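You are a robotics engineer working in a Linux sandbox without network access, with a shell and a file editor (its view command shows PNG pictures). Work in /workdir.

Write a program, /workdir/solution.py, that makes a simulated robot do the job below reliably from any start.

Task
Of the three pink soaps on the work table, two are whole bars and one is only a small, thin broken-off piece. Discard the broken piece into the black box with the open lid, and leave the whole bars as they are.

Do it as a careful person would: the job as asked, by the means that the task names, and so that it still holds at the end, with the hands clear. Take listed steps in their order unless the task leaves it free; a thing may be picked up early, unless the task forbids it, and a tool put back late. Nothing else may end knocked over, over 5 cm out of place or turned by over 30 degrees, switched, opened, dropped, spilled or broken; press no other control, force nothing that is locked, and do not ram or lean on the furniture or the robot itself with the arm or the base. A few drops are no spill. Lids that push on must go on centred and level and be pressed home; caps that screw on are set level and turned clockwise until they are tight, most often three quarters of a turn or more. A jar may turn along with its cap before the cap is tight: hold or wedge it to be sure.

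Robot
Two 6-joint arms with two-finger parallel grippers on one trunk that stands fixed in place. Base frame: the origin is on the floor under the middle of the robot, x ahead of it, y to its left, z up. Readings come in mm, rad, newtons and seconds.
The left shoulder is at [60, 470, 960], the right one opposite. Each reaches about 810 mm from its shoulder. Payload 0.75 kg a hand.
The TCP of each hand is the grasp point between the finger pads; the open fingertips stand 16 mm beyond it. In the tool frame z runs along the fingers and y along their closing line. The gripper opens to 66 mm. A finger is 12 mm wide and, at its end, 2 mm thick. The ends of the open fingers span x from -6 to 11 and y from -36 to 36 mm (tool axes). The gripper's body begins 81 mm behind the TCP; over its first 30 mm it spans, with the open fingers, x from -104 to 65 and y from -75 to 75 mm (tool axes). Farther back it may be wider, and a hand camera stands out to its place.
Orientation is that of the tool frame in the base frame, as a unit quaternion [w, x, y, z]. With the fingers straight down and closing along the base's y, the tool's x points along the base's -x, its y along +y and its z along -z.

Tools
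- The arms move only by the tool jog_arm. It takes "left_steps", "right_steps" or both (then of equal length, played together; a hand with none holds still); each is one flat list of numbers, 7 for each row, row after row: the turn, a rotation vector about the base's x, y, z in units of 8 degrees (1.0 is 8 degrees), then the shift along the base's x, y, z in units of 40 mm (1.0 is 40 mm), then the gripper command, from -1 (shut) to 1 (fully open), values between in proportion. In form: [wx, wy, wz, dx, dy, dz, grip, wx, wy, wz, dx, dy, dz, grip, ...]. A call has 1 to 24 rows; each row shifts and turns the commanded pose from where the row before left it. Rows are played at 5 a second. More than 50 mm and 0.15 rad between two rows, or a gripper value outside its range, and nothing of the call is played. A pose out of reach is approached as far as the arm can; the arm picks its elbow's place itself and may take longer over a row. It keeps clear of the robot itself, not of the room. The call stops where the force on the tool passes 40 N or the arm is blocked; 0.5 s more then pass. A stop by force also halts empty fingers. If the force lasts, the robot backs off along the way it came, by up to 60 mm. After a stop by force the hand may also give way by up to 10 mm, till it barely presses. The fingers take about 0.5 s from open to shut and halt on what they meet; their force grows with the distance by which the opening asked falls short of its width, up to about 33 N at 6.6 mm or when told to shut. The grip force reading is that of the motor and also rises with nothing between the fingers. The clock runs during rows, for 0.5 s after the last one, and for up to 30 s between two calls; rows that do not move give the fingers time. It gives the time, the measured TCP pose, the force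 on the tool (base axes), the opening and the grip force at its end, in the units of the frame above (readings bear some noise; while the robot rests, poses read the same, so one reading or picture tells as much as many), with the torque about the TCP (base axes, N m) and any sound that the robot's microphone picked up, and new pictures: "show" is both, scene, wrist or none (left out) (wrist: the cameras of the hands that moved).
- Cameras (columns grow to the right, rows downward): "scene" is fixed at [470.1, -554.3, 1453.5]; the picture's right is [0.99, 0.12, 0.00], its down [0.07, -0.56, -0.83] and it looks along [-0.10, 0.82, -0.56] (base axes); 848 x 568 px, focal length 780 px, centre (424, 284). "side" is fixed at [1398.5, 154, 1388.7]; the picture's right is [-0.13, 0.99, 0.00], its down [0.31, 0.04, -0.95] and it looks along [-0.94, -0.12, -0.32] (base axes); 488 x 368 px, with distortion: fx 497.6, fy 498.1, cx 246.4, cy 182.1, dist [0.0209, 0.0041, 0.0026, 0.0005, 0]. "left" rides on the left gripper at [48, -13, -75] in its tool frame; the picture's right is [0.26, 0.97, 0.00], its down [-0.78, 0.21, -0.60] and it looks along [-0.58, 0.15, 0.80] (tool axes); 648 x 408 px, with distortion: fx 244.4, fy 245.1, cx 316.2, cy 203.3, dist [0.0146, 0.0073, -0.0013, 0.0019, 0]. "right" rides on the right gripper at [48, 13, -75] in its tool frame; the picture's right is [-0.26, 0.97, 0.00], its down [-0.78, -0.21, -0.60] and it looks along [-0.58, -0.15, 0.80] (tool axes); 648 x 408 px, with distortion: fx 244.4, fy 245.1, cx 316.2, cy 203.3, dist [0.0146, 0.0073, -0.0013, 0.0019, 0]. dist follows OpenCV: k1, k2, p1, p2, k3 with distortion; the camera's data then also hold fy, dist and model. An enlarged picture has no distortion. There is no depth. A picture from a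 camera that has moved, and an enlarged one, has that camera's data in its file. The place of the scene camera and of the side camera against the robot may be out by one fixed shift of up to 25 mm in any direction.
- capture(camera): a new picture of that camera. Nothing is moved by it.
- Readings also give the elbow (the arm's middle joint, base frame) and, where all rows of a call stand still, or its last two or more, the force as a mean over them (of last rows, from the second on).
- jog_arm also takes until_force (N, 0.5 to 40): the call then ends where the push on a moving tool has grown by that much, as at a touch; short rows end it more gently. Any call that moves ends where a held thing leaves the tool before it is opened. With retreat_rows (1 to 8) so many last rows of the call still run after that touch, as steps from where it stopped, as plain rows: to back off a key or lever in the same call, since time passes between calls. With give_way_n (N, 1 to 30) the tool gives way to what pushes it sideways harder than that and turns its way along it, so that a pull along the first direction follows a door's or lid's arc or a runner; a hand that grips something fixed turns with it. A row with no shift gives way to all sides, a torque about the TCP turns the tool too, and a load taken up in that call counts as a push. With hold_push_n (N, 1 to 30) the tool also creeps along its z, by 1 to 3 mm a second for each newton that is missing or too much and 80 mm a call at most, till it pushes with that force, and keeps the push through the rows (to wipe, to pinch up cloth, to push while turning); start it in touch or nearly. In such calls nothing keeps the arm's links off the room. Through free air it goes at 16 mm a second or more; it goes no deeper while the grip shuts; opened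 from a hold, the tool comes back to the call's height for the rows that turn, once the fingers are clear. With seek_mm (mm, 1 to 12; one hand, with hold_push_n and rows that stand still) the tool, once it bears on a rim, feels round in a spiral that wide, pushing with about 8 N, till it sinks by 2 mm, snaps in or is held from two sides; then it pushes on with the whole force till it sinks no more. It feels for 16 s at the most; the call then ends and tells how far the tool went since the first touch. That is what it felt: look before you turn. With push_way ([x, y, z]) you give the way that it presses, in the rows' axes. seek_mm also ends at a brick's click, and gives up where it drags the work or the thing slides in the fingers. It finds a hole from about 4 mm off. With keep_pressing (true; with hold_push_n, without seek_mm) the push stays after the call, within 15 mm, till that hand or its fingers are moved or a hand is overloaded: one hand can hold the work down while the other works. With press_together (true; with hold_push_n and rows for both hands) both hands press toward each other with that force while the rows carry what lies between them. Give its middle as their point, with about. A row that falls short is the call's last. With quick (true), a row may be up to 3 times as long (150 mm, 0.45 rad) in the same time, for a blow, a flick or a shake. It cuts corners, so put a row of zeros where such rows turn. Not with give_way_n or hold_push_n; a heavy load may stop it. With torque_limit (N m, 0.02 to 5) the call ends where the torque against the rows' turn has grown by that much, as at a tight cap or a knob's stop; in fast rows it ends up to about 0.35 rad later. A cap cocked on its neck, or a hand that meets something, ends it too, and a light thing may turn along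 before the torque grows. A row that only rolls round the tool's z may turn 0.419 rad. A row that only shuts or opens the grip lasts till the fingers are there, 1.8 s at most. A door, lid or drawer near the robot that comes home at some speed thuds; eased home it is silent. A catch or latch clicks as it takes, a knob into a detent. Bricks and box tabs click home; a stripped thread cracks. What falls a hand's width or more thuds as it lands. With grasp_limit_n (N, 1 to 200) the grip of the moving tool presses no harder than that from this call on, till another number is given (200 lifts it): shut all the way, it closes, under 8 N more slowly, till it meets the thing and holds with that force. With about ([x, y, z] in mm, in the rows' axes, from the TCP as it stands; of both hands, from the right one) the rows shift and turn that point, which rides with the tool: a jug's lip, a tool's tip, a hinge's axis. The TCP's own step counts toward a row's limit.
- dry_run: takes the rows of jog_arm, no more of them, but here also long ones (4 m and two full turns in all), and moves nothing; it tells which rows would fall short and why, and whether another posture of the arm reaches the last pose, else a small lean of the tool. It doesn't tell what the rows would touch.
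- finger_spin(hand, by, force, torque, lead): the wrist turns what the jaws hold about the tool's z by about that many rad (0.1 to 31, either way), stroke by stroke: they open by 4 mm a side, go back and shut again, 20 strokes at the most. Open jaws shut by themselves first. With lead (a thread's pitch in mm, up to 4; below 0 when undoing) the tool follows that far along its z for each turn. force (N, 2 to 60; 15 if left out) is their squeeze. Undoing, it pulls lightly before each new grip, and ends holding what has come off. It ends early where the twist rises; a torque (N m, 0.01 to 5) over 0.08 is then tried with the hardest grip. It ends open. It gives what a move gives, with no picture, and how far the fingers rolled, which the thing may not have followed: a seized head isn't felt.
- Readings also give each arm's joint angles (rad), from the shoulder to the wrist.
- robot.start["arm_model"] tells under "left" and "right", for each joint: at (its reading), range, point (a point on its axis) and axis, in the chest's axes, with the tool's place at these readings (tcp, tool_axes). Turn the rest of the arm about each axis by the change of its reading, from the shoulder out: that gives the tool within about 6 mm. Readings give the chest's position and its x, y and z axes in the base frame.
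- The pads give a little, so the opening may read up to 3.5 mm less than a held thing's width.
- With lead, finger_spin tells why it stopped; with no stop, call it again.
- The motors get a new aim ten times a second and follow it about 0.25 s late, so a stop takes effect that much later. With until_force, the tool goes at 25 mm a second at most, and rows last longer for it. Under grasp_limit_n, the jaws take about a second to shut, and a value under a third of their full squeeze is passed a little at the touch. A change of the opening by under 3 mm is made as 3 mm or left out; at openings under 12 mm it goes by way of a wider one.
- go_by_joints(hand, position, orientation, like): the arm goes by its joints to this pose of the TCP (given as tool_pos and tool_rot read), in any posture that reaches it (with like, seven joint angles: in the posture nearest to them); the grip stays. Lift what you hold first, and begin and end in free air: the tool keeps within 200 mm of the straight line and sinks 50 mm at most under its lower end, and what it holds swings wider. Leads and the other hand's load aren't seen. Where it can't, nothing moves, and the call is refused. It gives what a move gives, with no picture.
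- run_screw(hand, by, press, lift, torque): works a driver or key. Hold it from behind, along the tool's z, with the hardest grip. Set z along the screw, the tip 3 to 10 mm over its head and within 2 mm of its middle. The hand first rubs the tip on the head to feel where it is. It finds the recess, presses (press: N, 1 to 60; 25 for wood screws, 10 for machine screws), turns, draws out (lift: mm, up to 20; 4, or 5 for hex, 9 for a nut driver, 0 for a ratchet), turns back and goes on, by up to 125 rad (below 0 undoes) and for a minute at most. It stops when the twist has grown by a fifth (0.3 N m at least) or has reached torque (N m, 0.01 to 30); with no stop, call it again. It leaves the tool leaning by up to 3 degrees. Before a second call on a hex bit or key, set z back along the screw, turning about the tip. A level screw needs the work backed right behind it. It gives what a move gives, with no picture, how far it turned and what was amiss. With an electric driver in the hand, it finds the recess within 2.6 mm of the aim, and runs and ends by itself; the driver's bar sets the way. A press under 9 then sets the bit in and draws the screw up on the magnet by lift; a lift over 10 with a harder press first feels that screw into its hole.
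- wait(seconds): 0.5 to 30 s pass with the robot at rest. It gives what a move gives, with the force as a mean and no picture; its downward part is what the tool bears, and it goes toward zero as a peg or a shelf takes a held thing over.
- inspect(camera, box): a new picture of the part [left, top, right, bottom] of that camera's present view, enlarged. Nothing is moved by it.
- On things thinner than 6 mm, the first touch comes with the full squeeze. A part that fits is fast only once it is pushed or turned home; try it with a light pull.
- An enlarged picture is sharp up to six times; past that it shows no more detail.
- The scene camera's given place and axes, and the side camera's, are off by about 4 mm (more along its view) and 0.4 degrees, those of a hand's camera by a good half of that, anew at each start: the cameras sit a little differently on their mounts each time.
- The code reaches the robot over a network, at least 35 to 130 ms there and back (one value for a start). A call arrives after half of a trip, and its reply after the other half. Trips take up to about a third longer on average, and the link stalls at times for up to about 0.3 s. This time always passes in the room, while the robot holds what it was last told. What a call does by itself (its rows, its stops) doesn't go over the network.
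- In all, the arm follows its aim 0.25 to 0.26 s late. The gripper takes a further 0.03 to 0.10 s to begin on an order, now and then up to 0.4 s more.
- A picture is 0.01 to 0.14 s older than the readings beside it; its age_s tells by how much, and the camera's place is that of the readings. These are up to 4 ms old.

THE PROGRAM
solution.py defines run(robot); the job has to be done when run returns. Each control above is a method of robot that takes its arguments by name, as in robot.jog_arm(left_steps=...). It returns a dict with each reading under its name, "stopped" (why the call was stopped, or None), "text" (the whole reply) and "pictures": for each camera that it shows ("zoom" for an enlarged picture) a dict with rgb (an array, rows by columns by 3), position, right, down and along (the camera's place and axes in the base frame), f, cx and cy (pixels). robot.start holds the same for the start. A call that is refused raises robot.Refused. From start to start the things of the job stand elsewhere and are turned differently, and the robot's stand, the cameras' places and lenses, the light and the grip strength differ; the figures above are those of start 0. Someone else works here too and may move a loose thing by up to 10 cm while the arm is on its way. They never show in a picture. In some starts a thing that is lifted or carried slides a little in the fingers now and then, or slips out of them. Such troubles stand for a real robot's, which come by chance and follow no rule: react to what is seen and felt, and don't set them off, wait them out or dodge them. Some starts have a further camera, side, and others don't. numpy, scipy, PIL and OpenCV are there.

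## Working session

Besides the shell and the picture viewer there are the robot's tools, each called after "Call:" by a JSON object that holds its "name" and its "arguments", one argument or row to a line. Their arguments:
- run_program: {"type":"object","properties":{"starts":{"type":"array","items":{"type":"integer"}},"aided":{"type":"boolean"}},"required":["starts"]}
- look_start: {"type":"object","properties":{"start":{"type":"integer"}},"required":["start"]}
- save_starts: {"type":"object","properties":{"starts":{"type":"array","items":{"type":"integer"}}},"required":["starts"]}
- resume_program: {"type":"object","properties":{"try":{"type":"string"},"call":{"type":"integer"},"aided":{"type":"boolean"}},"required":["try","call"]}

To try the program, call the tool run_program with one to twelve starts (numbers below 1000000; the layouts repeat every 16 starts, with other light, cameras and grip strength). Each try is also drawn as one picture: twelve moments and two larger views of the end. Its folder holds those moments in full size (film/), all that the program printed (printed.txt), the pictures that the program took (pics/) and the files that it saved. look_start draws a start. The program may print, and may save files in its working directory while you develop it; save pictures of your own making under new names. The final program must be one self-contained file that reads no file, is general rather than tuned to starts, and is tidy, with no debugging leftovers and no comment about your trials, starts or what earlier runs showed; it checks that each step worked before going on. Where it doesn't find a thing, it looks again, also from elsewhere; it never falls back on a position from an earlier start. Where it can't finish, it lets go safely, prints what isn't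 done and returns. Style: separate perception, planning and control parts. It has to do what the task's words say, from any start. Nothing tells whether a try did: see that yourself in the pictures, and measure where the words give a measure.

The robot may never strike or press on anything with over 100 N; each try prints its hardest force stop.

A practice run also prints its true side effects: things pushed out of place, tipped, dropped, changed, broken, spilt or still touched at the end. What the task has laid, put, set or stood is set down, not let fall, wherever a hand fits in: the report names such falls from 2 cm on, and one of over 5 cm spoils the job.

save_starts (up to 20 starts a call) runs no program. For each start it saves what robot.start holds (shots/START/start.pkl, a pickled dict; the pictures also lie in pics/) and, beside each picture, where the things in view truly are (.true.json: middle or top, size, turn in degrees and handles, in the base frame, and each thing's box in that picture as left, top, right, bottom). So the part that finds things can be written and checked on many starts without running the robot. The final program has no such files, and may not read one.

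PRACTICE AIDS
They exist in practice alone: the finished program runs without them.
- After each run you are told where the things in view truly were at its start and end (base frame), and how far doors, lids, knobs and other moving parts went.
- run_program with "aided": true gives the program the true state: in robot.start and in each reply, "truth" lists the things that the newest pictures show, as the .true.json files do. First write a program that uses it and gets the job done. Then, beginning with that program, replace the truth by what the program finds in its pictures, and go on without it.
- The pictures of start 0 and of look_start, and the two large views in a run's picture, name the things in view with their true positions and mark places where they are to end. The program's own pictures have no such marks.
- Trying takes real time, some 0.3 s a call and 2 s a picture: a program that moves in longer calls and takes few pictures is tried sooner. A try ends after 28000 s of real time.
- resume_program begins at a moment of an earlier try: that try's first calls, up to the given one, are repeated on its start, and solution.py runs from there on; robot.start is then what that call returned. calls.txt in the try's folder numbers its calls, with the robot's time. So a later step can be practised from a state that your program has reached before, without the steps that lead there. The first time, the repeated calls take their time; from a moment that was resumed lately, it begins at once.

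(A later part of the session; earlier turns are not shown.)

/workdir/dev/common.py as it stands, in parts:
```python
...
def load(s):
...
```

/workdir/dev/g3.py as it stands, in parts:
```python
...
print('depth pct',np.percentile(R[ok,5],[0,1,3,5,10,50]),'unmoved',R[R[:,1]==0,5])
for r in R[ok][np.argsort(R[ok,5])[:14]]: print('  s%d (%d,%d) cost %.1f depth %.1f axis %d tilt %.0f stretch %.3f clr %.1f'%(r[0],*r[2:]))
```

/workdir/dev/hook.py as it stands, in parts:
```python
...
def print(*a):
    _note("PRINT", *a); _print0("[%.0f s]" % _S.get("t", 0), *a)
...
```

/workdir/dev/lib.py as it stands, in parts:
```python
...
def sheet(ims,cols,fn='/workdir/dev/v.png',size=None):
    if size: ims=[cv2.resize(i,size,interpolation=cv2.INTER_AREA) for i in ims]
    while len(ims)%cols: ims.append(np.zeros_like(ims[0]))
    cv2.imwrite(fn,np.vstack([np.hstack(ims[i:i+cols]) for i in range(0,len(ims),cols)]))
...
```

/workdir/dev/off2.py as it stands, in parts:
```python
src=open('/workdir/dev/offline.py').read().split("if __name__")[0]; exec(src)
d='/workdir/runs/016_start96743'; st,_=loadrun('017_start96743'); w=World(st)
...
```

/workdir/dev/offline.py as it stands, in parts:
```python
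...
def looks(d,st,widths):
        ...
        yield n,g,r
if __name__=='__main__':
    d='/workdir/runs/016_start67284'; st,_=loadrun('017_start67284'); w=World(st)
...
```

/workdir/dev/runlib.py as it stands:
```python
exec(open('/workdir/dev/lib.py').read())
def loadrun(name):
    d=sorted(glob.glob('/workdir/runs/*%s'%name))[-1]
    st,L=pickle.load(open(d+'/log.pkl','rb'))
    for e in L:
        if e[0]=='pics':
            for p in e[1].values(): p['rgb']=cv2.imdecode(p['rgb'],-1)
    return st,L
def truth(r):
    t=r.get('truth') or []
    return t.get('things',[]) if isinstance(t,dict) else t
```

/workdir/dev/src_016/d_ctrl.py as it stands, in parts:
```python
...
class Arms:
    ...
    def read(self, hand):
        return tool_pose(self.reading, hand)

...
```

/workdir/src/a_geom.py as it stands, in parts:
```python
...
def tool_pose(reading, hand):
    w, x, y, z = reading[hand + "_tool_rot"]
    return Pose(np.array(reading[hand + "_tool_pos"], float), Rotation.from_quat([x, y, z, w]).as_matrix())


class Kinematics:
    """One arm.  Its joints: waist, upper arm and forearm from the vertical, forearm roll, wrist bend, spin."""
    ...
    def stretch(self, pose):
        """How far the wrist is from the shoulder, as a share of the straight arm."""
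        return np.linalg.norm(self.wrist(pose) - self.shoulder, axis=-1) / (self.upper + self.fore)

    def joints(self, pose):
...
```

View /workdir/dev/inbox_018.png

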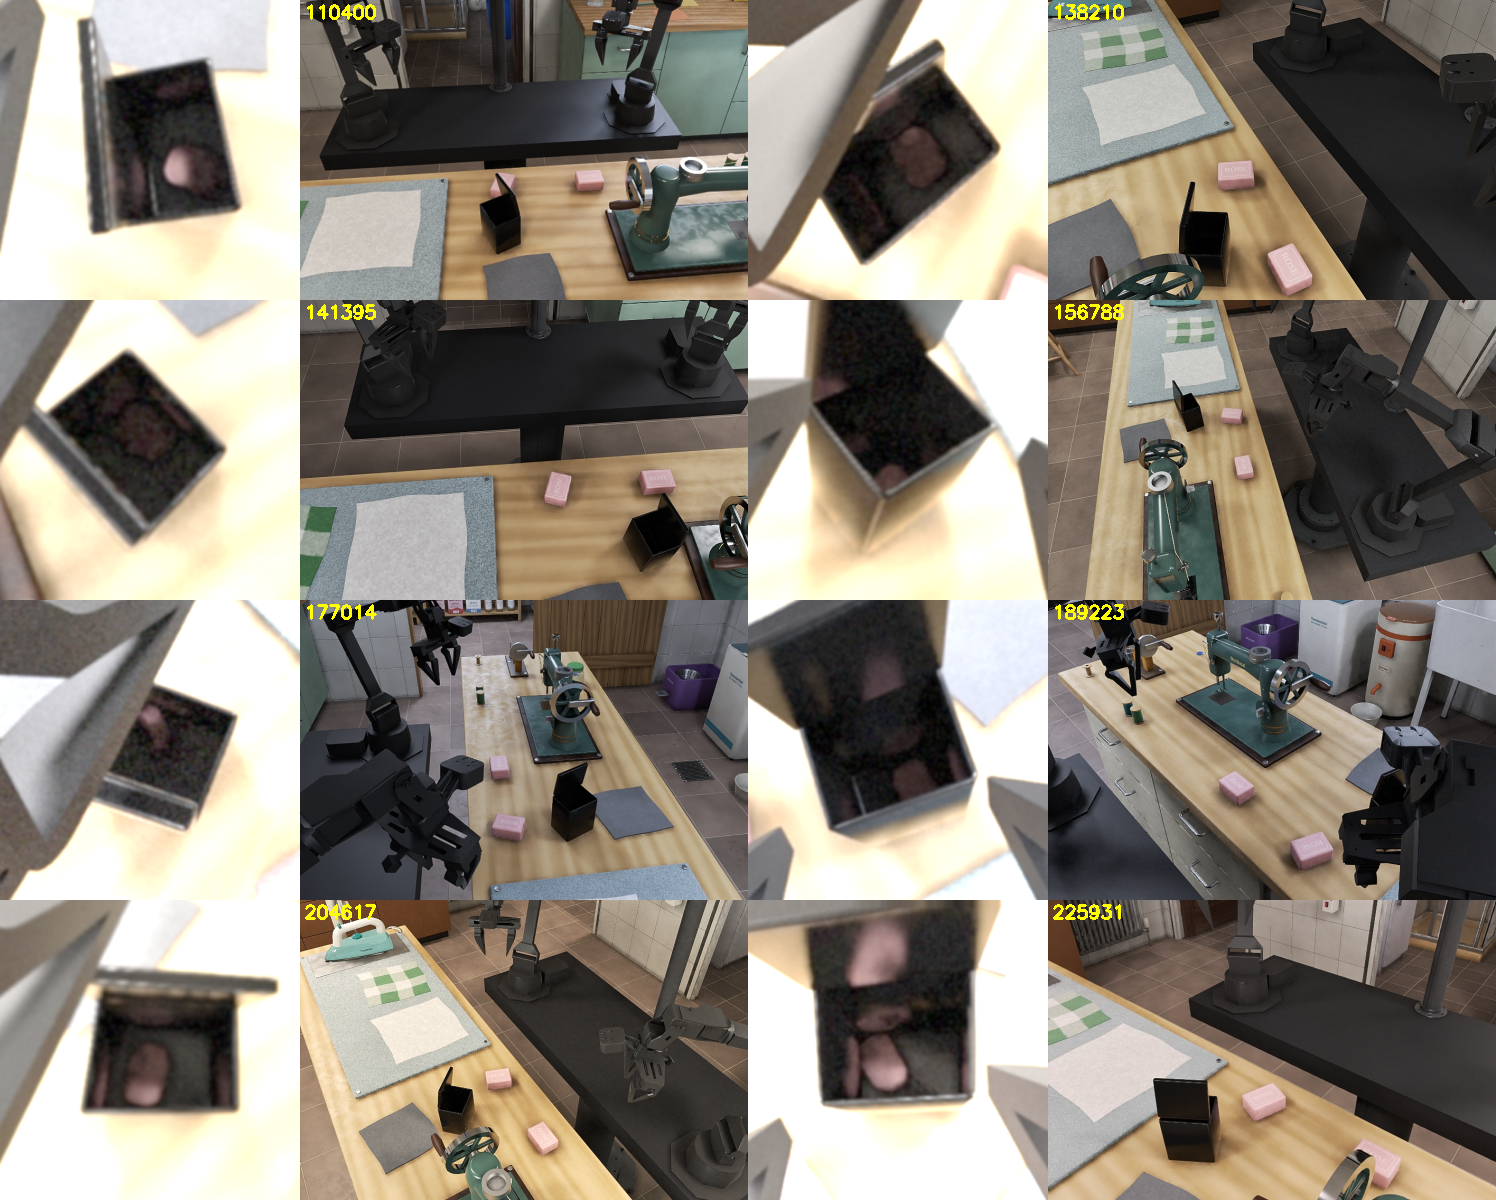

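Call:
{"name": "run_program", "arguments": {
  "starts": [312012,327453,341118,356671,402020,417733,438862,455007,513393,604418,731145,888884],
  "aided": false
}}

```text
start 312012: the program ran to its end; ended at 107 s after 62 calls; force stops 0; side effects: none; picture: runs/019_start312012/film.png
truly, at the start (base frame, mm): soap end middle [470.0, 61.0, 847.0], turned -19.0 degrees; cotton pad box middle [599.0, 0.0, 891.0], turned 35.0 degrees; soap bar middle [450.0, 180.0, 858.0], turned 90.0 degrees; soap bar middle [450.0, -70.0, 858.0], turned 160.0 degrees; cotton pad box lid middle [586.0, 19.0, 984.0], turned to 80.0 degrees (shut 0.0, open 80.0); sewing machine stitch length dial middle [620.0, 285.0, 950.0], turned to 0.0 degrees (shut 0.0, open 120.0); sewing machine crank middle [680.0, 218.0, 1040.0], turned to -0.0 degrees (shut 0.0, open 360.0)
truly, at the end (base frame, mm): cotton pad box middle [599.0, 0.0, 891.0], turned 35.0 degrees; soap bar middle [450.0, 180.0, 858.0], turned 90.0 degrees; sewing machine stitch length dial middle [620.0, 285.0, 950.0], turned to 0.0 degrees (shut 0.0, open 120.0); soap bar middle [450.0, -70.0, 858.0], turned 160.0 degrees; sewing machine crank middle [680.0, 218.0, 1040.0], turned to -0.0 degrees (shut 0.0, open 360.0); linen napkin middle [569.0, -428.0, 852.0], its own corners [[709.0, -558.0, 853.0], [699.0, -297.0, 853.0], [436.0, -304.0, 853.0], [446.0, -564.0, 853.0]], 100% lying open; thread spool middle [420.0, 620.0, 865.0], turned 90.0 degrees
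truly, parts that move: cotton pad box lid turns from 0 (shut) to 80 (open) degrees: 80 at the start, 80 to 80 on the way, 80 at the end; sewing machine stitch length dial turns from 0 (shut) to 120 (open) degrees: 0 at the start, 0 to 0 on the way, 0 at the end; sewing machine crank turns from 0 (shut) to 360 (open) degrees: -0 at the start, -0 to -0 on the way, -0 at the end; work table notions top drawer slides from 0 (shut) to 350 (open) mm: 0 at the start, 0 to 0 on the way, 0 at the end
Done: the broken piece lies in the box, and the hands are clear.

start 327453: the program ran to its end; ended at 331 s after 182 calls; force stops 0; side effects: soap end on the floor; cotton box lid was changed; picture: runs/019_start327453/film.png
truly, at the start (base frame, mm): soap end middle [424.0, 28.0, 847.0], turned -154.0 degrees; cotton pad box middle [525.0, 34.0, 891.0], turned 112.0 degrees; cotton pad box lid middle [504.0, 25.0, 984.0], turned to 80.0 degrees (shut 0.0, open 80.0); soap bar middle [400.0, -70.0, 858.0], turned 160.0 degrees; soap bar middle [400.0, 180.0, 858.0], turned 90.0 degrees; sewing machine stitch length dial middle [570.0, 285.0, 950.0], turned to 0.0 degrees (shut 0.0, open 120.0); sewing machine crank middle [630.0, 217.0, 1040.0], turned to -0.0 degrees (shut 0.0, open 360.0)
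truly, at the end (base frame, mm): cotton pad box middle [523.0, 28.0, 891.0], turned 114.0 degrees; soap bar middle [400.0, 180.0, 858.0], turned 90.0 degrees; sewing machine stitch length dial middle [570.0, 285.0, 950.0], turned to 0.0 degrees (shut 0.0, open 120.0); sewing machine crank middle [630.0, 217.0, 1040.0], turned to -0.0 degrees (shut 0.0, open 360.0); soap bar middle [400.0, -70.0, 858.0], turned 160.0 degrees; linen napkin middle [519.0, -429.0, 852.0], its own corners [[659.0, -558.0, 853.0], [649.0, -298.0, 853.0], [386.0, -304.0, 853.0], [396.0, -564.0, 853.0]], 100% lying open; cotton pad box lid middle [516.0, 25.0, 975.0], turned to 50.4 degrees (shut 0.0, open 80.0); presser foot middle [634.0, 536.0, 1060.0], slid to 0.0 (shut 0.0, open 25.0); thread spool middle [370.0, 620.0, 865.0], turned 90.0 degrees; needle bar middle [612.0, 536.0, 955.0], slid to 0.0 (shut 0.0, open 22.0)
truly, parts that move: cotton pad box lid turns from 0 (shut) to 80 (open) degrees: 80 at the start, 50.4 to 80 on the way, 50.4 at the end; sewing machine stitch length dial turns from 0 (shut) to 120 (open) degrees: 0 at the start, 0 to 0 on the way, 0 at the end; sewing machine crank turns from 0 (shut) to 360 (open) degrees: -0 at the start, -0 to -0 on the way, -0 at the end; presser foot slides from 0 (shut) to 25 (open) mm: 0 at the start, 0 to 0 on the way, 0 at the end; work table notions top drawer slides from 0 (shut) to 350 (open) mm: 0 at the start, 0 to 0 on the way, 0 at the end; needle bar slides from 0 (shut) to 22 (open) mm: 0 at the start, 0 to 0 on the way, 0 at the end
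Setback: the arm was stopped: stopped in row 6 (left hand): the held thing left the tool; the commanded pose is now the measured one.
Setback: the piece is nowhere to be seen.
Setback: the piece is nowhere to be seen.
Setback: the piece is nowhere to be seen.
Setback: the piece is nowhere to be seen.
Not done: the broken piece was not seen in the box.

start 341118: the program ran to its end; ended at 87 s after 55 calls; force stops 0; side effects: none; picture: runs/019_start341118/film.png
truly, at the start (base frame, mm): soap end middle [452.0, 84.0, 847.0], turned 79.0 degrees; cotton pad box middle [535.0, -97.0, 891.0], turned -103.0 degrees; soap bar middle [400.0, 180.0, 858.0], turned 90.0 degrees; soap bar middle [400.0, -70.0, 858.0], turned 160.0 degrees; cotton pad box lid middle [557.0, -102.0, 984.0], turned to 80.0 degrees (shut 0.0, open 80.0); sewing machine crank middle [630.0, 217.0, 1040.0], turned to -0.0 degrees (shut 0.0, open 360.0); sewing machine stitch length dial middle [570.0, 285.0, 950.0], turned to 0.0 degrees (shut 0.0, open 120.0)
truly, at the end (base frame, mm): soap end middle [537.0, -101.0, 851.0], turned 71.0 degrees; cotton pad box middle [536.0, -97.0, 891.0], turned -103.0 degrees; soap bar middle [400.0, 180.0, 858.0], turned 90.0 degrees; sewing machine stitch length dial middle [570.0, 285.0, 950.0], turned to 0.0 degrees (shut 0.0, open 120.0); sewing machine crank middle [630.0, 217.0, 1040.0], turned to -0.0 degrees (shut 0.0, open 360.0); cotton pad box lid middle [558.0, -102.0, 984.0], turned to 80.0 degrees (shut 0.0, open 80.0); soap bar middle [400.0, -70.0, 858.0], turned 160.0 degrees; linen napkin middle [519.0, -429.0, 852.0], its own corners [[659.0, -558.0, 853.0], [649.0, -298.0, 853.0], [386.0, -304.0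, 853.0], [396.0, -564.0, 853.0]], 100% lying open; presser foot middle [634.0, 536.0, 1060.0], slid to 0.0 (shut 0.0, open 25.0); thread spool middle [370.0, 620.0, 865.0], turned 90.0 degrees
truly, parts that move: cotton pad box lid turns from 0 (shut) to 80 (open) degrees: 80 at the start, 80 to 80 on the way, 80 at the end; sewing machine crank turns from 0 (shut) to 360 (open) degrees: -0 at the start, -0 to -0 on the way, -0 at the end; sewing machine stitch length dial turns from 0 (shut) to 120 (open) degrees: 0 at the start, 0 to 0 on the way, 0 at the end; presser foot slides from 0 (shut) to 25 (open) mm: 0 at the start, 0 to 0 on the way, 0 at the end; work table notions top drawer slides from 0 (shut) to 350 (open) mm: 0 at the start, 0 to 0 on the way, 0 at the end
Done: the broken piece lies in the box, and the hands are clear.

start 356671: the program ran to its end; ended at 96 s after 56 calls; force stops 0; side effects: none; picture: runs/019_start356671/film.png
truly, at the start (base frame, mm): soap end middle [531.0, 64.0, 847.0], turned -172.0 degrees; cotton pad box middle [549.0, -84.0, 891.0], turned 40.0 degrees; soap bar middle [400.0, -70.0, 858.0], turned 160.0 degrees; soap bar middle [400.0, 180.0, 858.0], turned 90.0 degrees; cotton pad box lid middle [534.0, -67.0, 984.0], turned to 80.0 degrees (shut 0.0, open 80.0); sewing machine crank middle [630.0, 217.0, 1040.0], turned to -0.0 degrees (shut 0.0, open 360.0); sewing machine stitch length dial middle [570.0, 285.0, 950.0], turned to 0.0 degrees (shut 0.0, open 120.0)
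truly, at the end (base frame, mm): cotton pad box middle [548.0, -83.0, 891.0], turned 41.0 degrees; soap bar middle [400.0, 180.0, 858.0], turned 90.0 degrees; sewing machine stitch length dial middle [570.0, 285.0, 950.0], turned to 0.0 degrees (shut 0.0, open 120.0); sewing machine crank middle [630.0, 217.0, 1040.0], turned to -0.0 degrees (shut 0.0, open 360.0); cotton pad box lid middle [534.0, -66.0, 984.0], turned to 80.0 degrees (shut 0.0, open 80.0); soap bar middle [400.0, -70.0, 858.0], turned 160.0 degrees; linen napkin middle [519.0, -429.0, 852.0], its own corners [[659.0, -558.0, 853.0], [649.0, -298.0, 853.0], [386.0, -304.0, 853.0], [396.0, -564.0, 853.0]], 100% lying open; thread spool middle [370.0, 620.0, 865.0], turned 90.0 degrees; presser foot middle [634.0, 536.0, 1060.0], slid to 0.0 (shut 0.0, open 25.0)
truly, parts that move: cotton pad box lid turns from 0 (shut) to 80 (open) degrees: 80 at the start, 80 to 80 on the way, 80 at the end; sewing machine crank turns from 0 (shut) to 360 (open) degrees: -0 at the start, -0 to -0 on the way, -0 at the end; sewing machine stitch length dial turns from 0 (shut) to 120 (open) degrees: 0 at the start, 0 to 0 on the way, 0 at the end; presser foot slides from 0 (shut) to 25 (open) mm: 0 at the start, 0 to 0 on the way, 0 at the end; work table notions top drawer slides from 0 (shut) to 350 (open) mm: 0 at the start, 0 to 0 on the way, 0 at the end; needle bar slides from 0 (shut) to 22 (open) mm: 0 at the start, 0 to 0 on the way, 0 at the end
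Done: the broken piece lies in the box, and the hands are clear.

start 402020: the program ran to its end; ended at 127 s after 73 calls; force stops 0; side effects: none; picture: runs/019_start402020/film.png
truly, at the start (base frame, mm): soap end middle [559.0, 101.0, 847.0], turned 55.0 degrees; cotton pad box middle [605.0, -91.0, 891.0], turned -74.0 degrees; soap bar middle [450.0, 180.0, 858.0], turned 90.0 degrees; soap bar middle [450.0, -70.0, 858.0], turned 160.0 degrees; cotton pad box lid middle [627.0, -85.0, 984.0], turned to 80.0 degrees (shut 0.0, open 80.0); sewing machine stitch length dial middle [620.0, 285.0, 950.0], turned to 0.0 degrees (shut 0.0, open 120.0); sewing machine crank middle [680.0, 217.0, 1040.0], turned to -0.0 degrees (shut 0.0, open 360.0)
truly, at the end (base frame, mm): soap end middle [606.0, -105.0, 859.0], turned 126.0 degrees; cotton pad box middle [605.0, -91.0, 891.0], turned -74.0 degrees; soap bar middle [450.0, 180.0, 858.0], turned 90.0 degrees; sewing machine stitch length dial middle [620.0, 285.0, 950.0], turned to 0.0 degrees (shut 0.0, open 120.0); soap bar middle [450.0, -70.0, 858.0], turned 160.0 degrees; sewing machine crank middle [680.0, 217.0, 1040.0], turned to -0.0 degrees (shut 0.0, open 360.0); linen napkin middle [569.0, -429.0, 852.0], its own corners [[709.0, -558.0, 853.0], [699.0, -298.0, 853.0], [436.0, -304.0, 853.0], [446.0, -564.0, 853.0]], 100% lying open
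truly, parts that move: cotton pad box lid turns from 0 (shut) to 80 (open) degrees: 80 at the start, 80 to 80 on the way, 80 at the end; sewing machine stitch length dial turns from 0 (shut) to 120 (open) degrees: 0 at the start, 0 to 0 on the way, 0 at the end; sewing machine crank turns from 0 (shut) to 360 (open) degrees: -0 at the start, -0 to -0 on the way, -0 at the end; work table notions top drawer slides from 0 (shut) to 350 (open) mm: 0 at the start, 0 to 0 on the way, 0 at the end; needle bar slides from 0 (shut) to 22 (open) mm: 0 at the start, 0 to 0 on the way, 0 at the end; presser foot slides from 0 (shut) to 25 (open) mm: 0 at the start, 0 to 0 on the way, 0 at the end
Setback: the piece is no longer where it was.
Done: the broken piece lies in the box, and the hands are clear.

start 417733: the program ran to its end; ended at 93 s after 55 calls; force stops 0; side effects: none; picture: runs/019_start417733/film.png
truly, at the start (base frame, mm): soap end middle [366.0, 25.0, 847.0], turned 21.0 degrees; cotton pad box middle [562.0, -22.0, 891.0], turned 155.0 degrees; soap bar middle [400.0, -120.0, 858.0], turned 160.0 degrees; cotton pad box lid middle [552.0, -42.0, 984.0], turned to 80.0 degrees (shut 0.0, open 80.0); soap bar middle [400.0, 130.0, 858.0], turned 90.0 degrees; sewing machine stitch length dial middle [570.0, 235.0, 950.0], turned to 0.0 degrees (shut 0.0, open 120.0); sewing machine crank middle [630.0, 168.0, 1040.0], turned to -0.0 degrees (shut 0.0, open 360.0)
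truly, at the end (base frame, mm): cotton pad box middle [562.0, -22.0, 891.0], turned 155.0 degrees; soap bar middle [400.0, -120.0, 858.0], turned 160.0 degrees; soap bar middle [400.0, 130.0, 858.0], turned 90.0 degrees; sewing machine stitch length dial middle [570.0, 235.0, 950.0], turned to 0.0 degrees (shut 0.0, open 120.0); thread spool middle [370.0, 570.0, 865.0], turned 90.0 degrees; sewing machine crank middle [630.0, 168.0, 1040.0], turned to -0.0 degrees (shut 0.0, open 360.0); linen napkin middle [519.0, -478.0, 852.0], its own corners [[659.0, -608.0, 853.0], [649.0, -347.0, 853.0], [386.0, -354.0, 853.0], [396.0, -614.0, 853.0]], 100% lying open; cotton pad box lid middle [552.0, -43.0, 984.0], turned to 80.0 degrees (shut 0.0, open 80.0); presser foot middle [633.0, 486.0, 1060.0], slid to 0.0 (shut 0.0, open 25.0); needle bar middle [612.0, 486.0, 955.0], slid to 0.0 (shut 0.0, open 22.0); thread spool middle [370.0, 625.0, 865.0], turned 90.0 degrees
truly, parts that move: cotton pad box lid turns from 0 (shut) to 80 (open) degrees: 80 at the start, 80 to 80 on the way, 80 at the end; sewing machine stitch length dial turns from 0 (shut) to 120 (open) degrees: 0 at the start, 0 to 0 on the way, 0 at the end; sewing machine crank turns from 0 (shut) to 360 (open) degrees: -0 at the start, -0 to -0 on the way, -0 at the end; presser foot slides from 0 (shut) to 25 (open) mm: 0 at the start, 0 to 0 on the way, 0 at the end; needle bar slides from 0 (shut) to 22 (open) mm: 0 at the start, 0 to 0 on the way, 0 at the end; work table notions top drawer slides from 0 (shut) to 350 (open) mm: 0 at the start, 0 to 0 on the way, 0 at the end
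Done: the broken piece lies in the box, and the hands are clear.

start 438862: the program ran to its end; ended at 86 s after 53 calls; force stops 0; side effects: none; picture: runs/019_start438862/film.png
truly, at the start (base frame, mm): soap end middle [452.0, 84.0, 847.0], turned 79.0 degrees; cotton pad box middle [535.0, -97.0, 891.0], turned -103.0 degrees; cotton pad box lid middle [557.0, -102.0, 984.0], turned to 80.0 degrees (shut 0.0, open 80.0); soap bar middle [400.0, -70.0, 858.0], turned 160.0 degrees; soap bar middle [400.0, 180.0, 858.0], turned 90.0 degrees; sewing machine crank middle [630.0, 217.0, 1040.0], turned to -0.0 degrees (shut 0.0, open 360.0); sewing machine stitch length dial middle [570.0, 285.0, 950.0], turned to 0.0 degrees (shut 0.0, open 120.0); linen napkin middle [519.0, -429.0, 852.0], its own corners [[659.0, -558.0, 853.0], [649.0, -298.0, 853.0], [386.0, -304.0, 853.0], [396.0, -564.0, 853.0]], 100% lying open
truly, at the end (base frame, mm): soap end middle [530.0, -107.0, 851.0], turned 58.0 degrees; cotton pad box middle [535.0, -97.0, 891.0], turned -103.0 degrees; soap bar middle [400.0, 180.0, 858.0], turned 90.0 degrees; sewing machine stitch length dial middle [570.0, 285.0, 950.0], turned to 0.0 degrees (shut 0.0, open 120.0); cotton pad box lid middle [558.0, -102.0, 984.0], turned to 80.0 degrees (shut 0.0, open 80.0); sewing machine crank middle [630.0, 217.0, 1040.0], turned to -0.0 degrees (shut 0.0, open 360.0); soap bar middle [400.0, -70.0, 858.0], turned 160.0 degrees; linen napkin middle [519.0, -429.0, 852.0], its own corners [[659.0, -558.0, 853.0], [649.0, -298.0, 853.0], [386.0, -304.0, 853.0], [396.0, -564.0, 853.0]], 100% lying open; presser foot middle [634.0, 536.0, 1060.0], slid to 0.0 (shut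 0.0, open 25.0); thread spool middle [370.0, 620.0, 865.0], turned 90.0 degrees
truly, parts that move: cotton pad box lid turns from 0 (shut) to 80 (open) degrees: 80 at the start, 80 to 80 on the way, 80 at the end; sewing machine crank turns from 0 (shut) to 360 (open) degrees: -0 at the start, -0 to -0 on the way, -0 at the end; sewing machine stitch length dial turns from 0 (shut) to 120 (open) degrees: 0 at the start, 0 to 0 on the way, 0 at the end; presser foot slides from 0 (shut) to 25 (open) mm: 0 at the start, 0 to 0 on the way, 0 at the end; work table notions top drawer slides from 0 (shut) to 350 (open) mm: 0 at the start, 0 to 0 on the way, 0 at the end
Done: the broken piece lies in the box, and the hands are clear.

start 455007: the program ran to its end; ended at 150 s after 88 calls; force stops 0; side effects: none; picture: runs/019_start455007/film.png
truly, at the start (base frame, mm): soap end middle [531.0, 64.0, 847.0], turned -172.0 degrees; cotton pad box middle [549.0, -84.0, 891.0], turned 40.0 degrees; soap bar middle [400.0, -70.0, 858.0], turned 160.0 degrees; cotton pad box lid middle [534.0, -67.0, 984.0], turned to 80.0 degrees (shut 0.0, open 80.0); soap bar middle [400.0, 180.0, 858.0], turned 90.0 degrees; sewing machine crank middle [630.0, 217.0, 1040.0], turned to -0.0 degrees (shut 0.0, open 360.0); sewing machine stitch length dial middle [570.0, 285.0, 950.0], turned to 0.0 degrees (shut 0.0, open 120.0)
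truly, at the end (base frame, mm): cotton pad box middle [549.0, -84.0, 891.0], turned 40.0 degrees; soap bar middle [400.0, 180.0, 858.0], turned 90.0 degrees; sewing machine stitch length dial middle [570.0, 285.0, 950.0], turned to 0.0 degrees (shut 0.0, open 120.0); sewing machine crank middle [630.0, 217.0, 1040.0], turned to -0.0 degrees (shut 0.0, open 360.0); cotton pad box lid middle [534.0, -66.0, 984.0], turned to 80.0 degrees (shut 0.0, open 80.0); soap bar middle [400.0, -70.0, 858.0], turned 160.0 degrees; linen napkin middle [519.0, -429.0, 852.0], its own corners [[659.0, -558.0, 853.0], [649.0, -298.0, 853.0], [386.0, -304.0, 853.0], [396.0, -564.0, 853.0]], 100% lying open; thread spool middle [370.0, 620.0, 865.0], turned 90.0 degrees; presser foot middle [634.0, 536.0, 1060.0], slid to 0.0 (shut 0.0, open 25.0)
truly, parts that move: cotton pad box lid turns from 0 (shut) to 80 (open) degrees: 80 at the start, 80 to 80 on the way, 80 at the end; sewing machine crank turns from 0 (shut) to 360 (open) degrees: -0 at the start, -0 to -0 on the way, -0 at the end; sewing machine stitch length dial turns from 0 (shut) to 120 (open) degrees: 0 at the start, 0 to 0 on the way, 0 at the end; presser foot slides from 0 (shut) to 25 (open) mm: 0 at the start, 0 to 0 on the way, 0 at the end; work table notions top drawer slides from 0 (shut) to 350 (open) mm: 0 at the start, 0 to 0 on the way, 0 at the end; needle bar slides from 0 (shut) to 22 (open) mm: 0 at the start, 0 to 0 on the way, 0 at the end
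Setback: the arm was stopped: stopped in row 7 (left hand): the held thing left the tool; the commanded pose is now the measured one.
Done: the broken piece lies in the box, and the hands are clear.

start 513393: the program ran to its end; ended at 120 s after 70 calls; force stops 0; side effects: none; picture: runs/019_start513393/film.png
truly, at the start (base frame, mm): soap end middle [504.0, 0.0, 847.0], turned 19.0 degrees; cotton pad box middle [523.0, -99.0, 891.0], turned 23.0 degrees; cotton pad box lid middle [514.0, -78.0, 984.0], turned to 80.0 degrees (shut 0.0, open 80.0); soap bar middle [400.0, -70.0, 858.0], turned 160.0 degrees; soap bar middle [400.0, 180.0, 858.0], turned 90.0 degrees; sewing machine crank middle [630.0, 217.0, 1040.0], turned to -0.0 degrees (shut 0.0, open 360.0); sewing machine stitch length dial middle [570.0, 285.0, 950.0], turned to 0.0 degrees (shut 0.0, open 120.0)
truly, at the end (base frame, mm): soap end middle [540.0, -97.0, 851.0], turned 115.0 degrees; cotton pad box middle [523.0, -99.0, 891.0], turned 23.0 degrees; soap bar middle [400.0, 180.0, 858.0], turned 90.0 degrees; cotton pad box lid middle [514.0, -78.0, 984.0], turned to 80.0 degrees (shut 0.0, open 80.0); sewing machine stitch length dial middle [570.0, 285.0, 950.0], turned to 0.0 degrees (shut 0.0, open 120.0); soap bar middle [400.0, -70.0, 858.0], turned 160.0 degrees; sewing machine crank middle [630.0, 217.0, 1040.0], turned to -0.0 degrees (shut 0.0, open 360.0); linen napkin middle [519.0, -429.0, 852.0], its own corners [[659.0, -558.0, 853.0], [649.0, -298.0, 853.0], [386.0, -304.0, 853.0], [396.0, -564.0, 853.0]], 100% lying open; thread spool middle [370.0, 620.0, 865.0], turned 90.0 degrees; presser foot middle [634.0, 536.0, 1060.0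], slid to 0.0 (shut 0.0, open 25.0)
truly, parts that move: cotton pad box lid turns from 0 (shut) to 80 (open) degrees: 80 at the start, 80 to 80 on the way, 80 at the end; sewing machine crank turns from 0 (shut) to 360 (open) degrees: -0 at the start, -0 to -0 on the way, -0 at the end; sewing machine stitch length dial turns from 0 (shut) to 120 (open) degrees: 0 at the start, 0 to 0 on the way, 0 at the end; presser foot slides from 0 (shut) to 25 (open) mm: 0 at the start, 0 to 0 on the way, 0 at the end; needle bar slides from 0 (shut) to 22 (open) mm: 0 at the start, 0 to 0 on the way, 0 at the end; work table notions top drawer slides from 0 (shut) to 350 (open) mm: 0 at the start, 0 to 0 on the way, 0 at the end
Setback: the piece is no longer where it was.
Done: the broken piece lies in the box, and the hands are clear.

start 604418: the program ran to its end; ended at 93 s after 54 calls; force stops 0; side effects: none; picture: runs/019_start604418/film.png
truly, at the start (base frame, mm): soap end middle [438.0, 92.0, 847.0], turned 127.0 degrees; cotton pad box middle [571.0, 100.0, 891.0], turned -118.0 degrees; soap bar middle [450.0, 180.0, 858.0], turned 90.0 degrees; soap bar middle [450.0, -70.0, 858.0], turned 160.0 degrees; sewing machine stitch length dial middle [620.0, 285.0, 950.0], turned to 0.0 degrees (shut 0.0, open 120.0); cotton pad box lid middle [591.0, 89.0, 984.0], turned to 80.0 degrees (shut 0.0, open 80.0); sewing machine crank middle [680.0, 217.0, 1040.0], turned to -0.0 degrees (shut 0.0, open 360.0)
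truly, at the end (base frame, mm): cotton pad box middle [571.0, 100.0, 891.0], turned -118.0 degrees; soap bar middle [450.0, 180.0, 858.0], turned 90.0 degrees; sewing machine stitch length dial middle [620.0, 285.0, 950.0], turned to 0.0 degrees (shut 0.0, open 120.0); cotton pad box lid middle [592.0, 89.0, 984.0], turned to 80.0 degrees (shut 0.0, open 80.0); soap bar middle [450.0, -70.0, 858.0], turned 160.0 degrees; sewing machine crank middle [680.0, 217.0, 1040.0], turned to -0.0 degrees (shut 0.0, open 360.0); thread spool middle [420.0, 620.0, 865.0], turned 90.0 degrees
truly, parts that move: sewing machine stitch length dial turns from 0 (shut) to 120 (open) degrees: 0 at the start, 0 to 0 on the way, 0 at the end; cotton pad box lid turns from 0 (shut) to 80 (open) degrees: 80 at the start, 80 to 80 on the way, 80 at the end; sewing machine crank turns from 0 (shut) to 360 (open) degrees: -0 at the start, -0 to -0 on the way, -0 at the end; work table notions top drawer slides from 0 (shut) to 350 (open) mm: 0 at the start, 0 to 0 on the way, 0 at the end; needle bar slides from 0 (shut) to 22 (open) mm: 0 at the start, 0 to 0 on the way, 0 at the end; presser foot slides from 0 (shut) to 25 (open) mm: 0 at the start, 0 to 0 on the way, 0 at the end
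Done: the broken piece lies in the box, and the hands are clear.

start 731145: the program ran to its end; ended at 84 s after 52 calls; force stops 0; side effects: none; picture: runs/019_start731145/film.png
truly, at the start (base frame, mm): soap end middle [364.0, 78.0, 847.0], turned -151.0 degrees; cotton pad box middle [567.0, 0.0, 891.0], turned -134.0 degrees; soap bar middle [400.0, -70.0, 858.0], turned 160.0 degrees; soap bar middle [400.0, 180.0, 858.0], turned 90.0 degrees; cotton pad box lid middle [583.0, -16.0, 984.0], turned to 80.0 degrees (shut 0.0, open 80.0); sewing machine crank middle [630.0, 217.0, 1040.0], turned to -0.0 degrees (shut 0.0, open 360.0); sewing machine stitch length dial middle [570.0, 285.0, 950.0], turned to 0.0 degrees (shut 0.0, open 120.0)
truly, at the end (base frame, mm): soap end middle [585.0, 10.0, 851.0], turned 11.0 degrees; cotton pad box middle [568.0, 0.0, 891.0], turned -134.0 degrees; soap bar middle [400.0, 180.0, 858.0], turned 90.0 degrees; sewing machine stitch length dial middle [570.0, 285.0, 950.0], turned to 0.0 degrees (shut 0.0, open 120.0); sewing machine crank middle [630.0, 217.0, 1040.0], turned to -0.0 degrees (shut 0.0, open 360.0); soap bar middle [400.0, -70.0, 858.0], turned 160.0 degrees; linen napkin middle [519.0, -429.0, 852.0], its own corners [[659.0, -558.0, 853.0], [649.0, -298.0, 853.0], [386.0, -304.0, 853.0], [396.0, -564.0, 853.0]], 100% lying open; presser foot middle [634.0, 536.0, 1060.0], slid to 0.0 (shut 0.0, open 25.0); thread spool middle [370.0, 620.0, 865.0], turned 90.0 degrees
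truly, parts that move: cotton pad box lid turns from 0 (shut) to 80 (open) degrees: 80 at the start, 80 to 80 on the way, 80 at the end; sewing machine crank turns from 0 (shut) to 360 (open) degrees: -0 at the start, -0 to -0 on the way, -0 at the end; sewing machine stitch length dial turns from 0 (shut) to 120 (open) degrees: 0 at the start, 0 to 0 on the way, 0 at the end; presser foot slides from 0 (shut) to 25 (open) mm: 0 at the start, 0 to 0 on the way, 0 at the end; work table notions top drawer slides from 0 (shut) to 350 (open) mm: 0 at the start, 0 to 0 on the way, 0 at the end; needle bar slides from 0 (shut) to 22 (open) mm: 0 at the start, 0 to 0 on the way, 0 at the end
Done: the broken piece lies in the box, and the hands are clear.

start 888884: the program ran to its end; ended at 127 s after 73 calls; force stops 0; side effects: none; picture: runs/019_start888884/film.png
truly, at the start (base frame, mm): soap end middle [559.0, 101.0, 847.0], turned 55.0 degrees; cotton pad box middle [605.0, -91.0, 891.0], turned -74.0 degrees; soap bar middle [450.0, -70.0, 858.0], turned 160.0 degrees; soap bar middle [450.0, 180.0, 858.0], turned 90.0 degrees; cotton pad box lid middle [627.0, -85.0, 984.0], turned to 80.0 degrees (shut 0.0, open 80.0); sewing machine stitch length dial middle [620.0, 285.0, 950.0], turned to 0.0 degrees (shut 0.0, open 120.0)
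truly, at the end (base frame, mm): cotton pad box middle [605.0, -91.0, 891.0], turned -74.0 degrees; soap bar middle [450.0, 180.0, 858.0], turned 90.0 degrees; sewing machine stitch length dial middle [620.0, 285.0, 950.0], turned to 0.0 degrees (shut 0.0, open 120.0); soap bar middle [450.0, -70.0, 858.0], turned 160.0 degrees; sewing machine crank middle [680.0, 217.0, 1040.0], turned to -0.0 degrees (shut 0.0, open 360.0); linen napkin middle [569.0, -429.0, 852.0], its own corners [[709.0, -558.0, 853.0], [699.0, -298.0, 853.0], [436.0, -304.0, 853.0], [446.0, -564.0, 853.0]], 100% lying open
truly, parts that move: cotton pad box lid turns from 0 (shut) to 80 (open) degrees: 80 at the start, 80 to 80 on the way, 80 at the end; sewing machine stitch length dial turns from 0 (shut) to 120 (open) degrees: 0 at the start, 0 to 0 on the way, 0 at the end; sewing machine crank turns from 0 (shut) to 360 (open) degrees: -0 at the start, -0 to -0 on the way, -0 at the end; work table notions top drawer slides from 0 (shut) to 350 (open) mm: 0 at the start, 0 to 0 on the way, 0 at the end; needle bar slides from 0 (shut) to 22 (open) mm: 0 at the start, 0 to 0 on the way, 0 at the end; presser foot slides from 0 (shut) to 25 (open) mm: 0 at the start, 0 to 0 on the way, 0 at the end
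Setback: the piece is no longer where it was.
Done: the broken piece lies in the box, and the hands are clear.
```

View /workdir/runs/019_start327453/film.png

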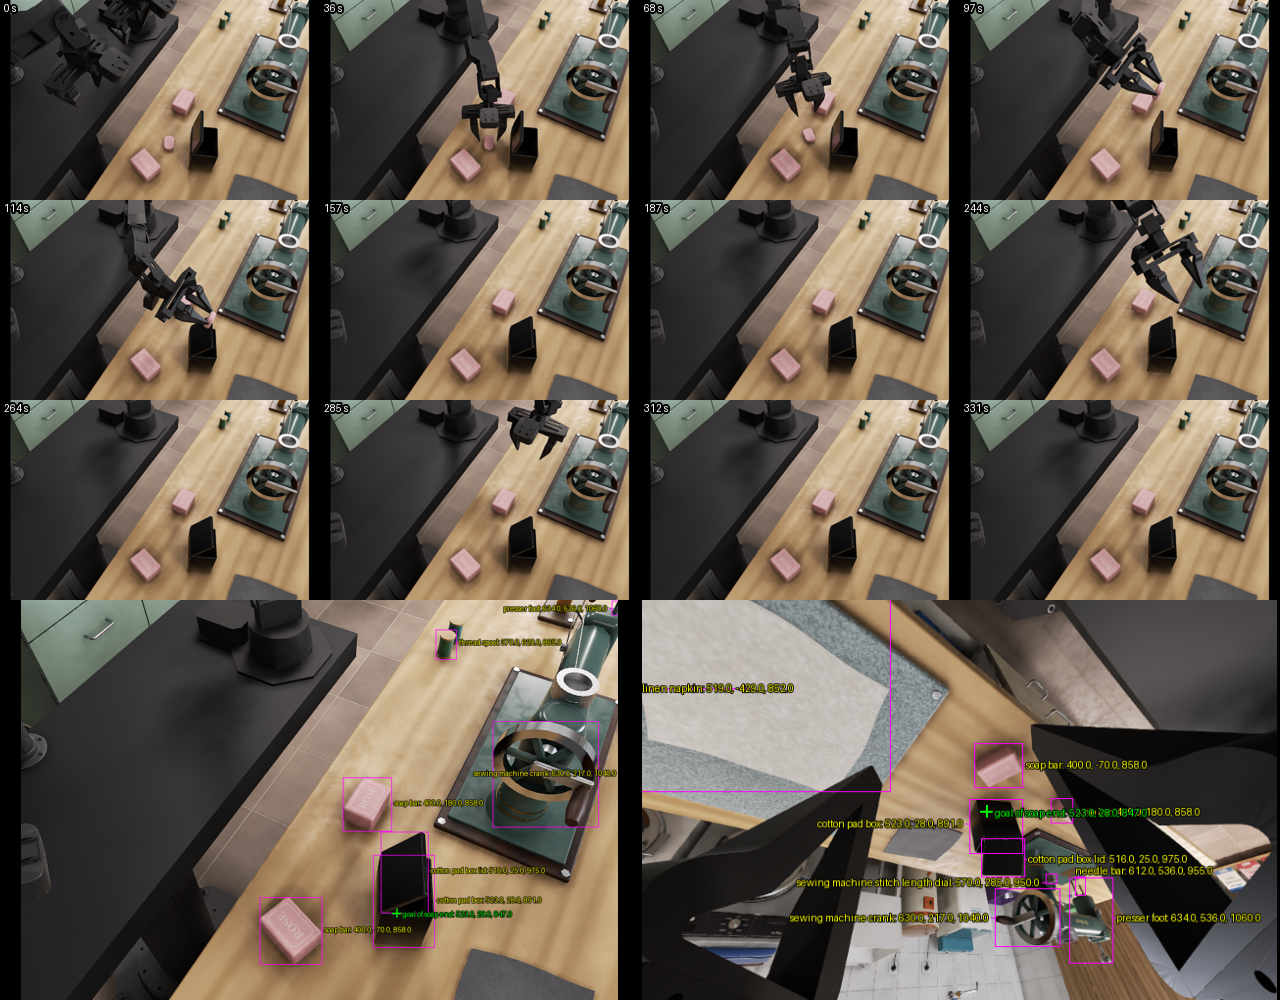

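```bash
cd /workdir; ls runs/019_start327453/pics | grep png | head -70 | tr '\n' ' '; echo; head -60 runs/019_start327453/calls.txt | tr '\n' ';'; echo; ls runs/019_start455007/pics | grep png | head -50 | tr '\n' ' '; echo; head -50 runs/019_start455007/calls.txt | tr '\n' ';'
```

```text
000_left.png 000_right.png 000_scene.png 000_side.png 004_left.png 004_right.png 005_scene.png 006_side.png 010_left.png 011_scene.png 013_left.png 014_scene.png 016_left.png 017_scene.png 019_left.png 020_scene.png 022_left.png 023_scene.png 028_left.png 029_scene.png 032_left.png 032_right.png 033_scene.png 034_side.png 038_left.png 039_scene.png 041_left.png 042_scene.png 044_left.png 045_scene.png 047_left.png 048_scene.png 050_left.png 051_scene.png 054_left.png 055_scene.png 058_left.png 059_scene.png 063_left.png 065_scene.png 067_left.png 068_scene.png 071_left.png 072_scene.png 075_left.png 076_scene.png 078_left.png 079_scene.png 082_left.png 083_scene.png 087_left.png 088_scene.png 090_left.png 091_scene.png 095_left.png 095_right.png 096_scene.png 097_side.png 100_right.png 101_scene.png 104_left.png 105_scene.png 107_left.png 108_scene.png 110_left.png 111_scene.png 113_left.png 114_scene.png 118_left.png 119_scene.png 
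1 3.9 s jog_arm;2 6.7 s jog_arm;3 7.5 s jog_arm;4 7.5 s capture;5 7.6 s capture;6 22.0 s jog_arm;7 25.6 s jog_arm;8 26.3 s jog_arm;9 26.4 s capture;10 27.9 s jog_arm;11 28.7 s jog_arm;12 28.7 s capture;13 30.8 s jog_arm;14 31.6 s jog_arm;15 31.6 s capture;16 33.3 s jog_arm;17 34.1 s jog_arm;18 34.2 s capture;19 35.7 s jog_arm;20 36.4 s jog_arm;21 36.5 s capture;22 38.2 s jog_arm;23 40.4 s jog_arm;24 42.0 s jog_arm;25 42.8 s jog_arm;26 42.8 s capture;27 49.0 s jog_arm;28 49.8 s jog_arm;29 49.8 s capture;30 49.9 s capture;31 64.0 s jog_arm;32 67.6 s jog_arm;33 68.3 s jog_arm;34 68.4 s capture;35 69.9 s jog_arm;36 70.7 s jog_arm;37 70.7 s capture;38 72.8 s jog_arm;39 73.6 s jog_arm;40 73.7 s capture;41 75.3 s jog_arm;42 76.1 s jog_arm;43 76.2 s capture;44 77.7 s jog_arm;45 78.4 s jog_arm;46 78.5 s capture;47 80.0 s jog_arm;48 81.1 s jog_arm;49 81.9 s jog_arm;50 82.0 s capture;51 83.7 s jog_arm;52 86.0 s jog_arm;53 86.7 s jog_arm;54 86.8 s capture;55 92.0 s jog_arm;56 96.4 s jog_arm;57 97.2 s jog_arm;58 97.2 s capture;59 99.1 s jog_arm;60 99.8 s jog_arm;
000_left.png 000_right.png 000_scene.png 000_side.png 004_left.png 004_right.png 005_scene.png 006_side.png 010_left.png 012_scene.png 014_left.png 015_scene.png 017_left.png 018_scene.png 020_left.png 021_scene.png 023_left.png 024_scene.png 029_left.png 030_scene.png 033_left.png 033_right.png 034_scene.png 035_side.png 039_left.png 040_scene.png 042_left.png 043_scene.png 045_left.png 046_scene.png 048_left.png 049_scene.png 051_left.png 052_scene.png 056_left.png 057_scene.png 060_left.png 061_scene.png 066_left.png 067_scene.png 069_left.png 070_scene.png 073_left.png 074_scene.png 076_left.png 077_scene.png 079_left.png 080_scene.png 084_left.png 086_scene.png 
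1 3.9 s jog_arm;2 6.8 s jog_arm;3 7.6 s jog_arm;4 7.7 s capture;5 7.9 s capture;6 21.2 s jog_arm;7 25.5 s jog_arm;8 26.4 s jog_arm;9 26.5 s capture;10 28.1 s jog_arm;11 28.9 s jog_arm;12 29.0 s capture;13 31.1 s jog_arm;14 32.0 s jog_arm;15 32.1 s capture;16 33.8 s jog_arm;17 34.6 s jog_arm;18 34.8 s capture;19 36.3 s jog_arm;20 37.1 s jog_arm;21 37.2 s capture;22 39.0 s jog_arm;23 41.5 s jog_arm;24 43.1 s jog_arm;25 44.0 s jog_arm;26 44.1 s capture;27 51.1 s jog_arm;28 51.9 s jog_arm;29 52.1 s capture;30 52.2 s capture;31 65.7 s jog_arm;32 69.7 s jog_arm;33 70.5 s jog_arm;34 70.6 s capture;35 72.2 s jog_arm;36 73.0 s jog_arm;37 73.1 s capture;38 75.5 s jog_arm;39 76.3 s jog_arm;40 76.4 s capture;41 78.3 s jog_arm;42 79.2 s jog_arm;43 79.3 s capture;44 80.8 s jog_arm;45 81.7 s jog_arm;46 81.8 s capture;47 83.3 s jog_arm;48 84.6 s jog_arm;49 85.8 s jog_arm;50 86.6 s jog_arm;
```

Call:
{"name": "save_starts", "arguments": {
  "starts": [327453,455007]
}}

```text
shots/327453: start.pkl, pics/000_scene.true.json, pics/000_right.true.json, pics/000_left.true.json, pics/000_side.true.json
shots/455007: start.pkl, pics/000_scene.true.json, pics/000_right.true.json, pics/000_left.true.json, pics/000_side.true.json
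```

```bash
cd /workdir && sed -n 55,90p runs/019_start327453/calls.txt | tr '\n' ';'; cat > dev/off3.py <<'E'
src=open('/workdir/dev/offline.py').read().split("if __name__")[0]; exec(src)
d='/workdir/runs/019_start327453'; st,T0=load(327453)
ims=[]
for n,g,r in looks(d,st,lambda n,h: 30):
    if 58<=n<=90:
        T=tool_pose(r,'left'); K=Kinematics(st,'left')
        print(n,T.p,'z',T.R[:,2].round(2).tolist(),'x',T.R[:,0].round(2).tolist(),'q',np.degrees(K.joints(T)),'stretch %.3f'%K.stretch(T))
        a=cv2.resize((255*(g['left']['rgb'][:,:,::-1]/255.)**0.7).astype(np.uint8),(540,340),interpolation=cv2.INTER_AREA)
        b=cv2.resize((255*(g['scene']['rgb'][150:500,360:710,::-1]/255.)**0.7).astype(np.uint8),(340,340),interpolation=cv2.INTER_AREA)
        cv2.putText(a,str(n),(4,18),0,0.6,(0,0,255),2); ims.append(np.hstack([a,b]))
sheet(ims[1:9],2)
E
python dev/off3.py
```

```text
55 92.0 s jog_arm;56 96.4 s jog_arm;57 97.2 s jog_arm;58 97.2 s capture;59 99.1 s jog_arm;60 99.8 s jog_arm;61 99.9 s capture;62 101.9 s jog_arm;63 103.1 s jog_arm;64 103.9 s jog_arm;65 104.0 s capture;66 105.6 s jog_arm;67 106.8 s jog_arm;68 107.5 s jog_arm;69 107.6 s capture;70 109.0 s jog_arm;71 109.8 s jog_arm;72 109.9 s capture;73 112.4 s jog_arm;74 113.6 s jog_arm;75 114.3 s jog_arm;76 114.4 s capture;77 116.0 s jog_arm;78 118.2 s jog_arm;79 119.6 s jog_arm;80 120.4 s jog_arm;81 120.4 s capture;82 124.8 s jog_arm;83 125.6 s jog_arm;84 125.7 s capture;85 131.1 s jog_arm;86 134.9 s jog_arm;87 135.7 s jog_arm;88 135.8 s capture;89 135.8 s capture;90 144.2 s jog_arm;58 [385.7  73.9 938.6] z [0.24, -0.25, -0.94] x [-0.72, 0.61, -0.35] q [-51.4  31.4 108.5   2.7  51.3 -12.1] stretch 0.782
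63 [ 466.    53.4 1118. ] z [0.84, -0.0, -0.54] x [0.54, 0.04, 0.84] q [-60.2  36.1  86.3  52.   67.5 108. ] stretch 0.906
67 [ 468.9   52.3 1092.9] z [0.87, 0.0, -0.5] x [0.49, 0.05, 0.87] q [-60.6  36.2  92.9  58.1  63.4 100.1] stretch 0.880
71 [ 491.9   54.9 1065.8] z [0.87, -0.01, -0.49] x [0.49, 0.07, 0.87] q [-58.1  38.4  96.9  59.8  58.6  96.3] stretch 0.872
75 [ 506.    55.  1046.2] z [0.87, 0.0, -0.5] x [0.5, 0.05, 0.87] q [-56.7  40.9  98.7  59.8  57.   96.9] stretch 0.876
78 [ 511.5   52.6 1041.1] z [0.87, -0.0, -0.5] x [0.5, 0.06, 0.87] q [-56.3  42.2  98.8  59.8  56.5  96.5] stretch 0.880
82 [ 507.5   46.8 1039. ] z [0.87, 0.02, -0.5] x [0.49, 0.07, 0.87] q [-57.3  43.5  98.3  60.1  58.7  95.1] stretch 0.888
87 [ 501.1   40.9 1134.8] z [0.85, 0.02, -0.53] x [0.53, 0.06, 0.85] q [-57.9  45.8  76.9  49.7  72.5 116. ] stretch 0.963
90 [ 541.1   57.9 1081.1] z [0.84, -0.15, -0.53] x [0.52, -0.07, 0.85] q [-50.6  39.7  91.6  47.3  48.8 119. ] stretch 0.899
```

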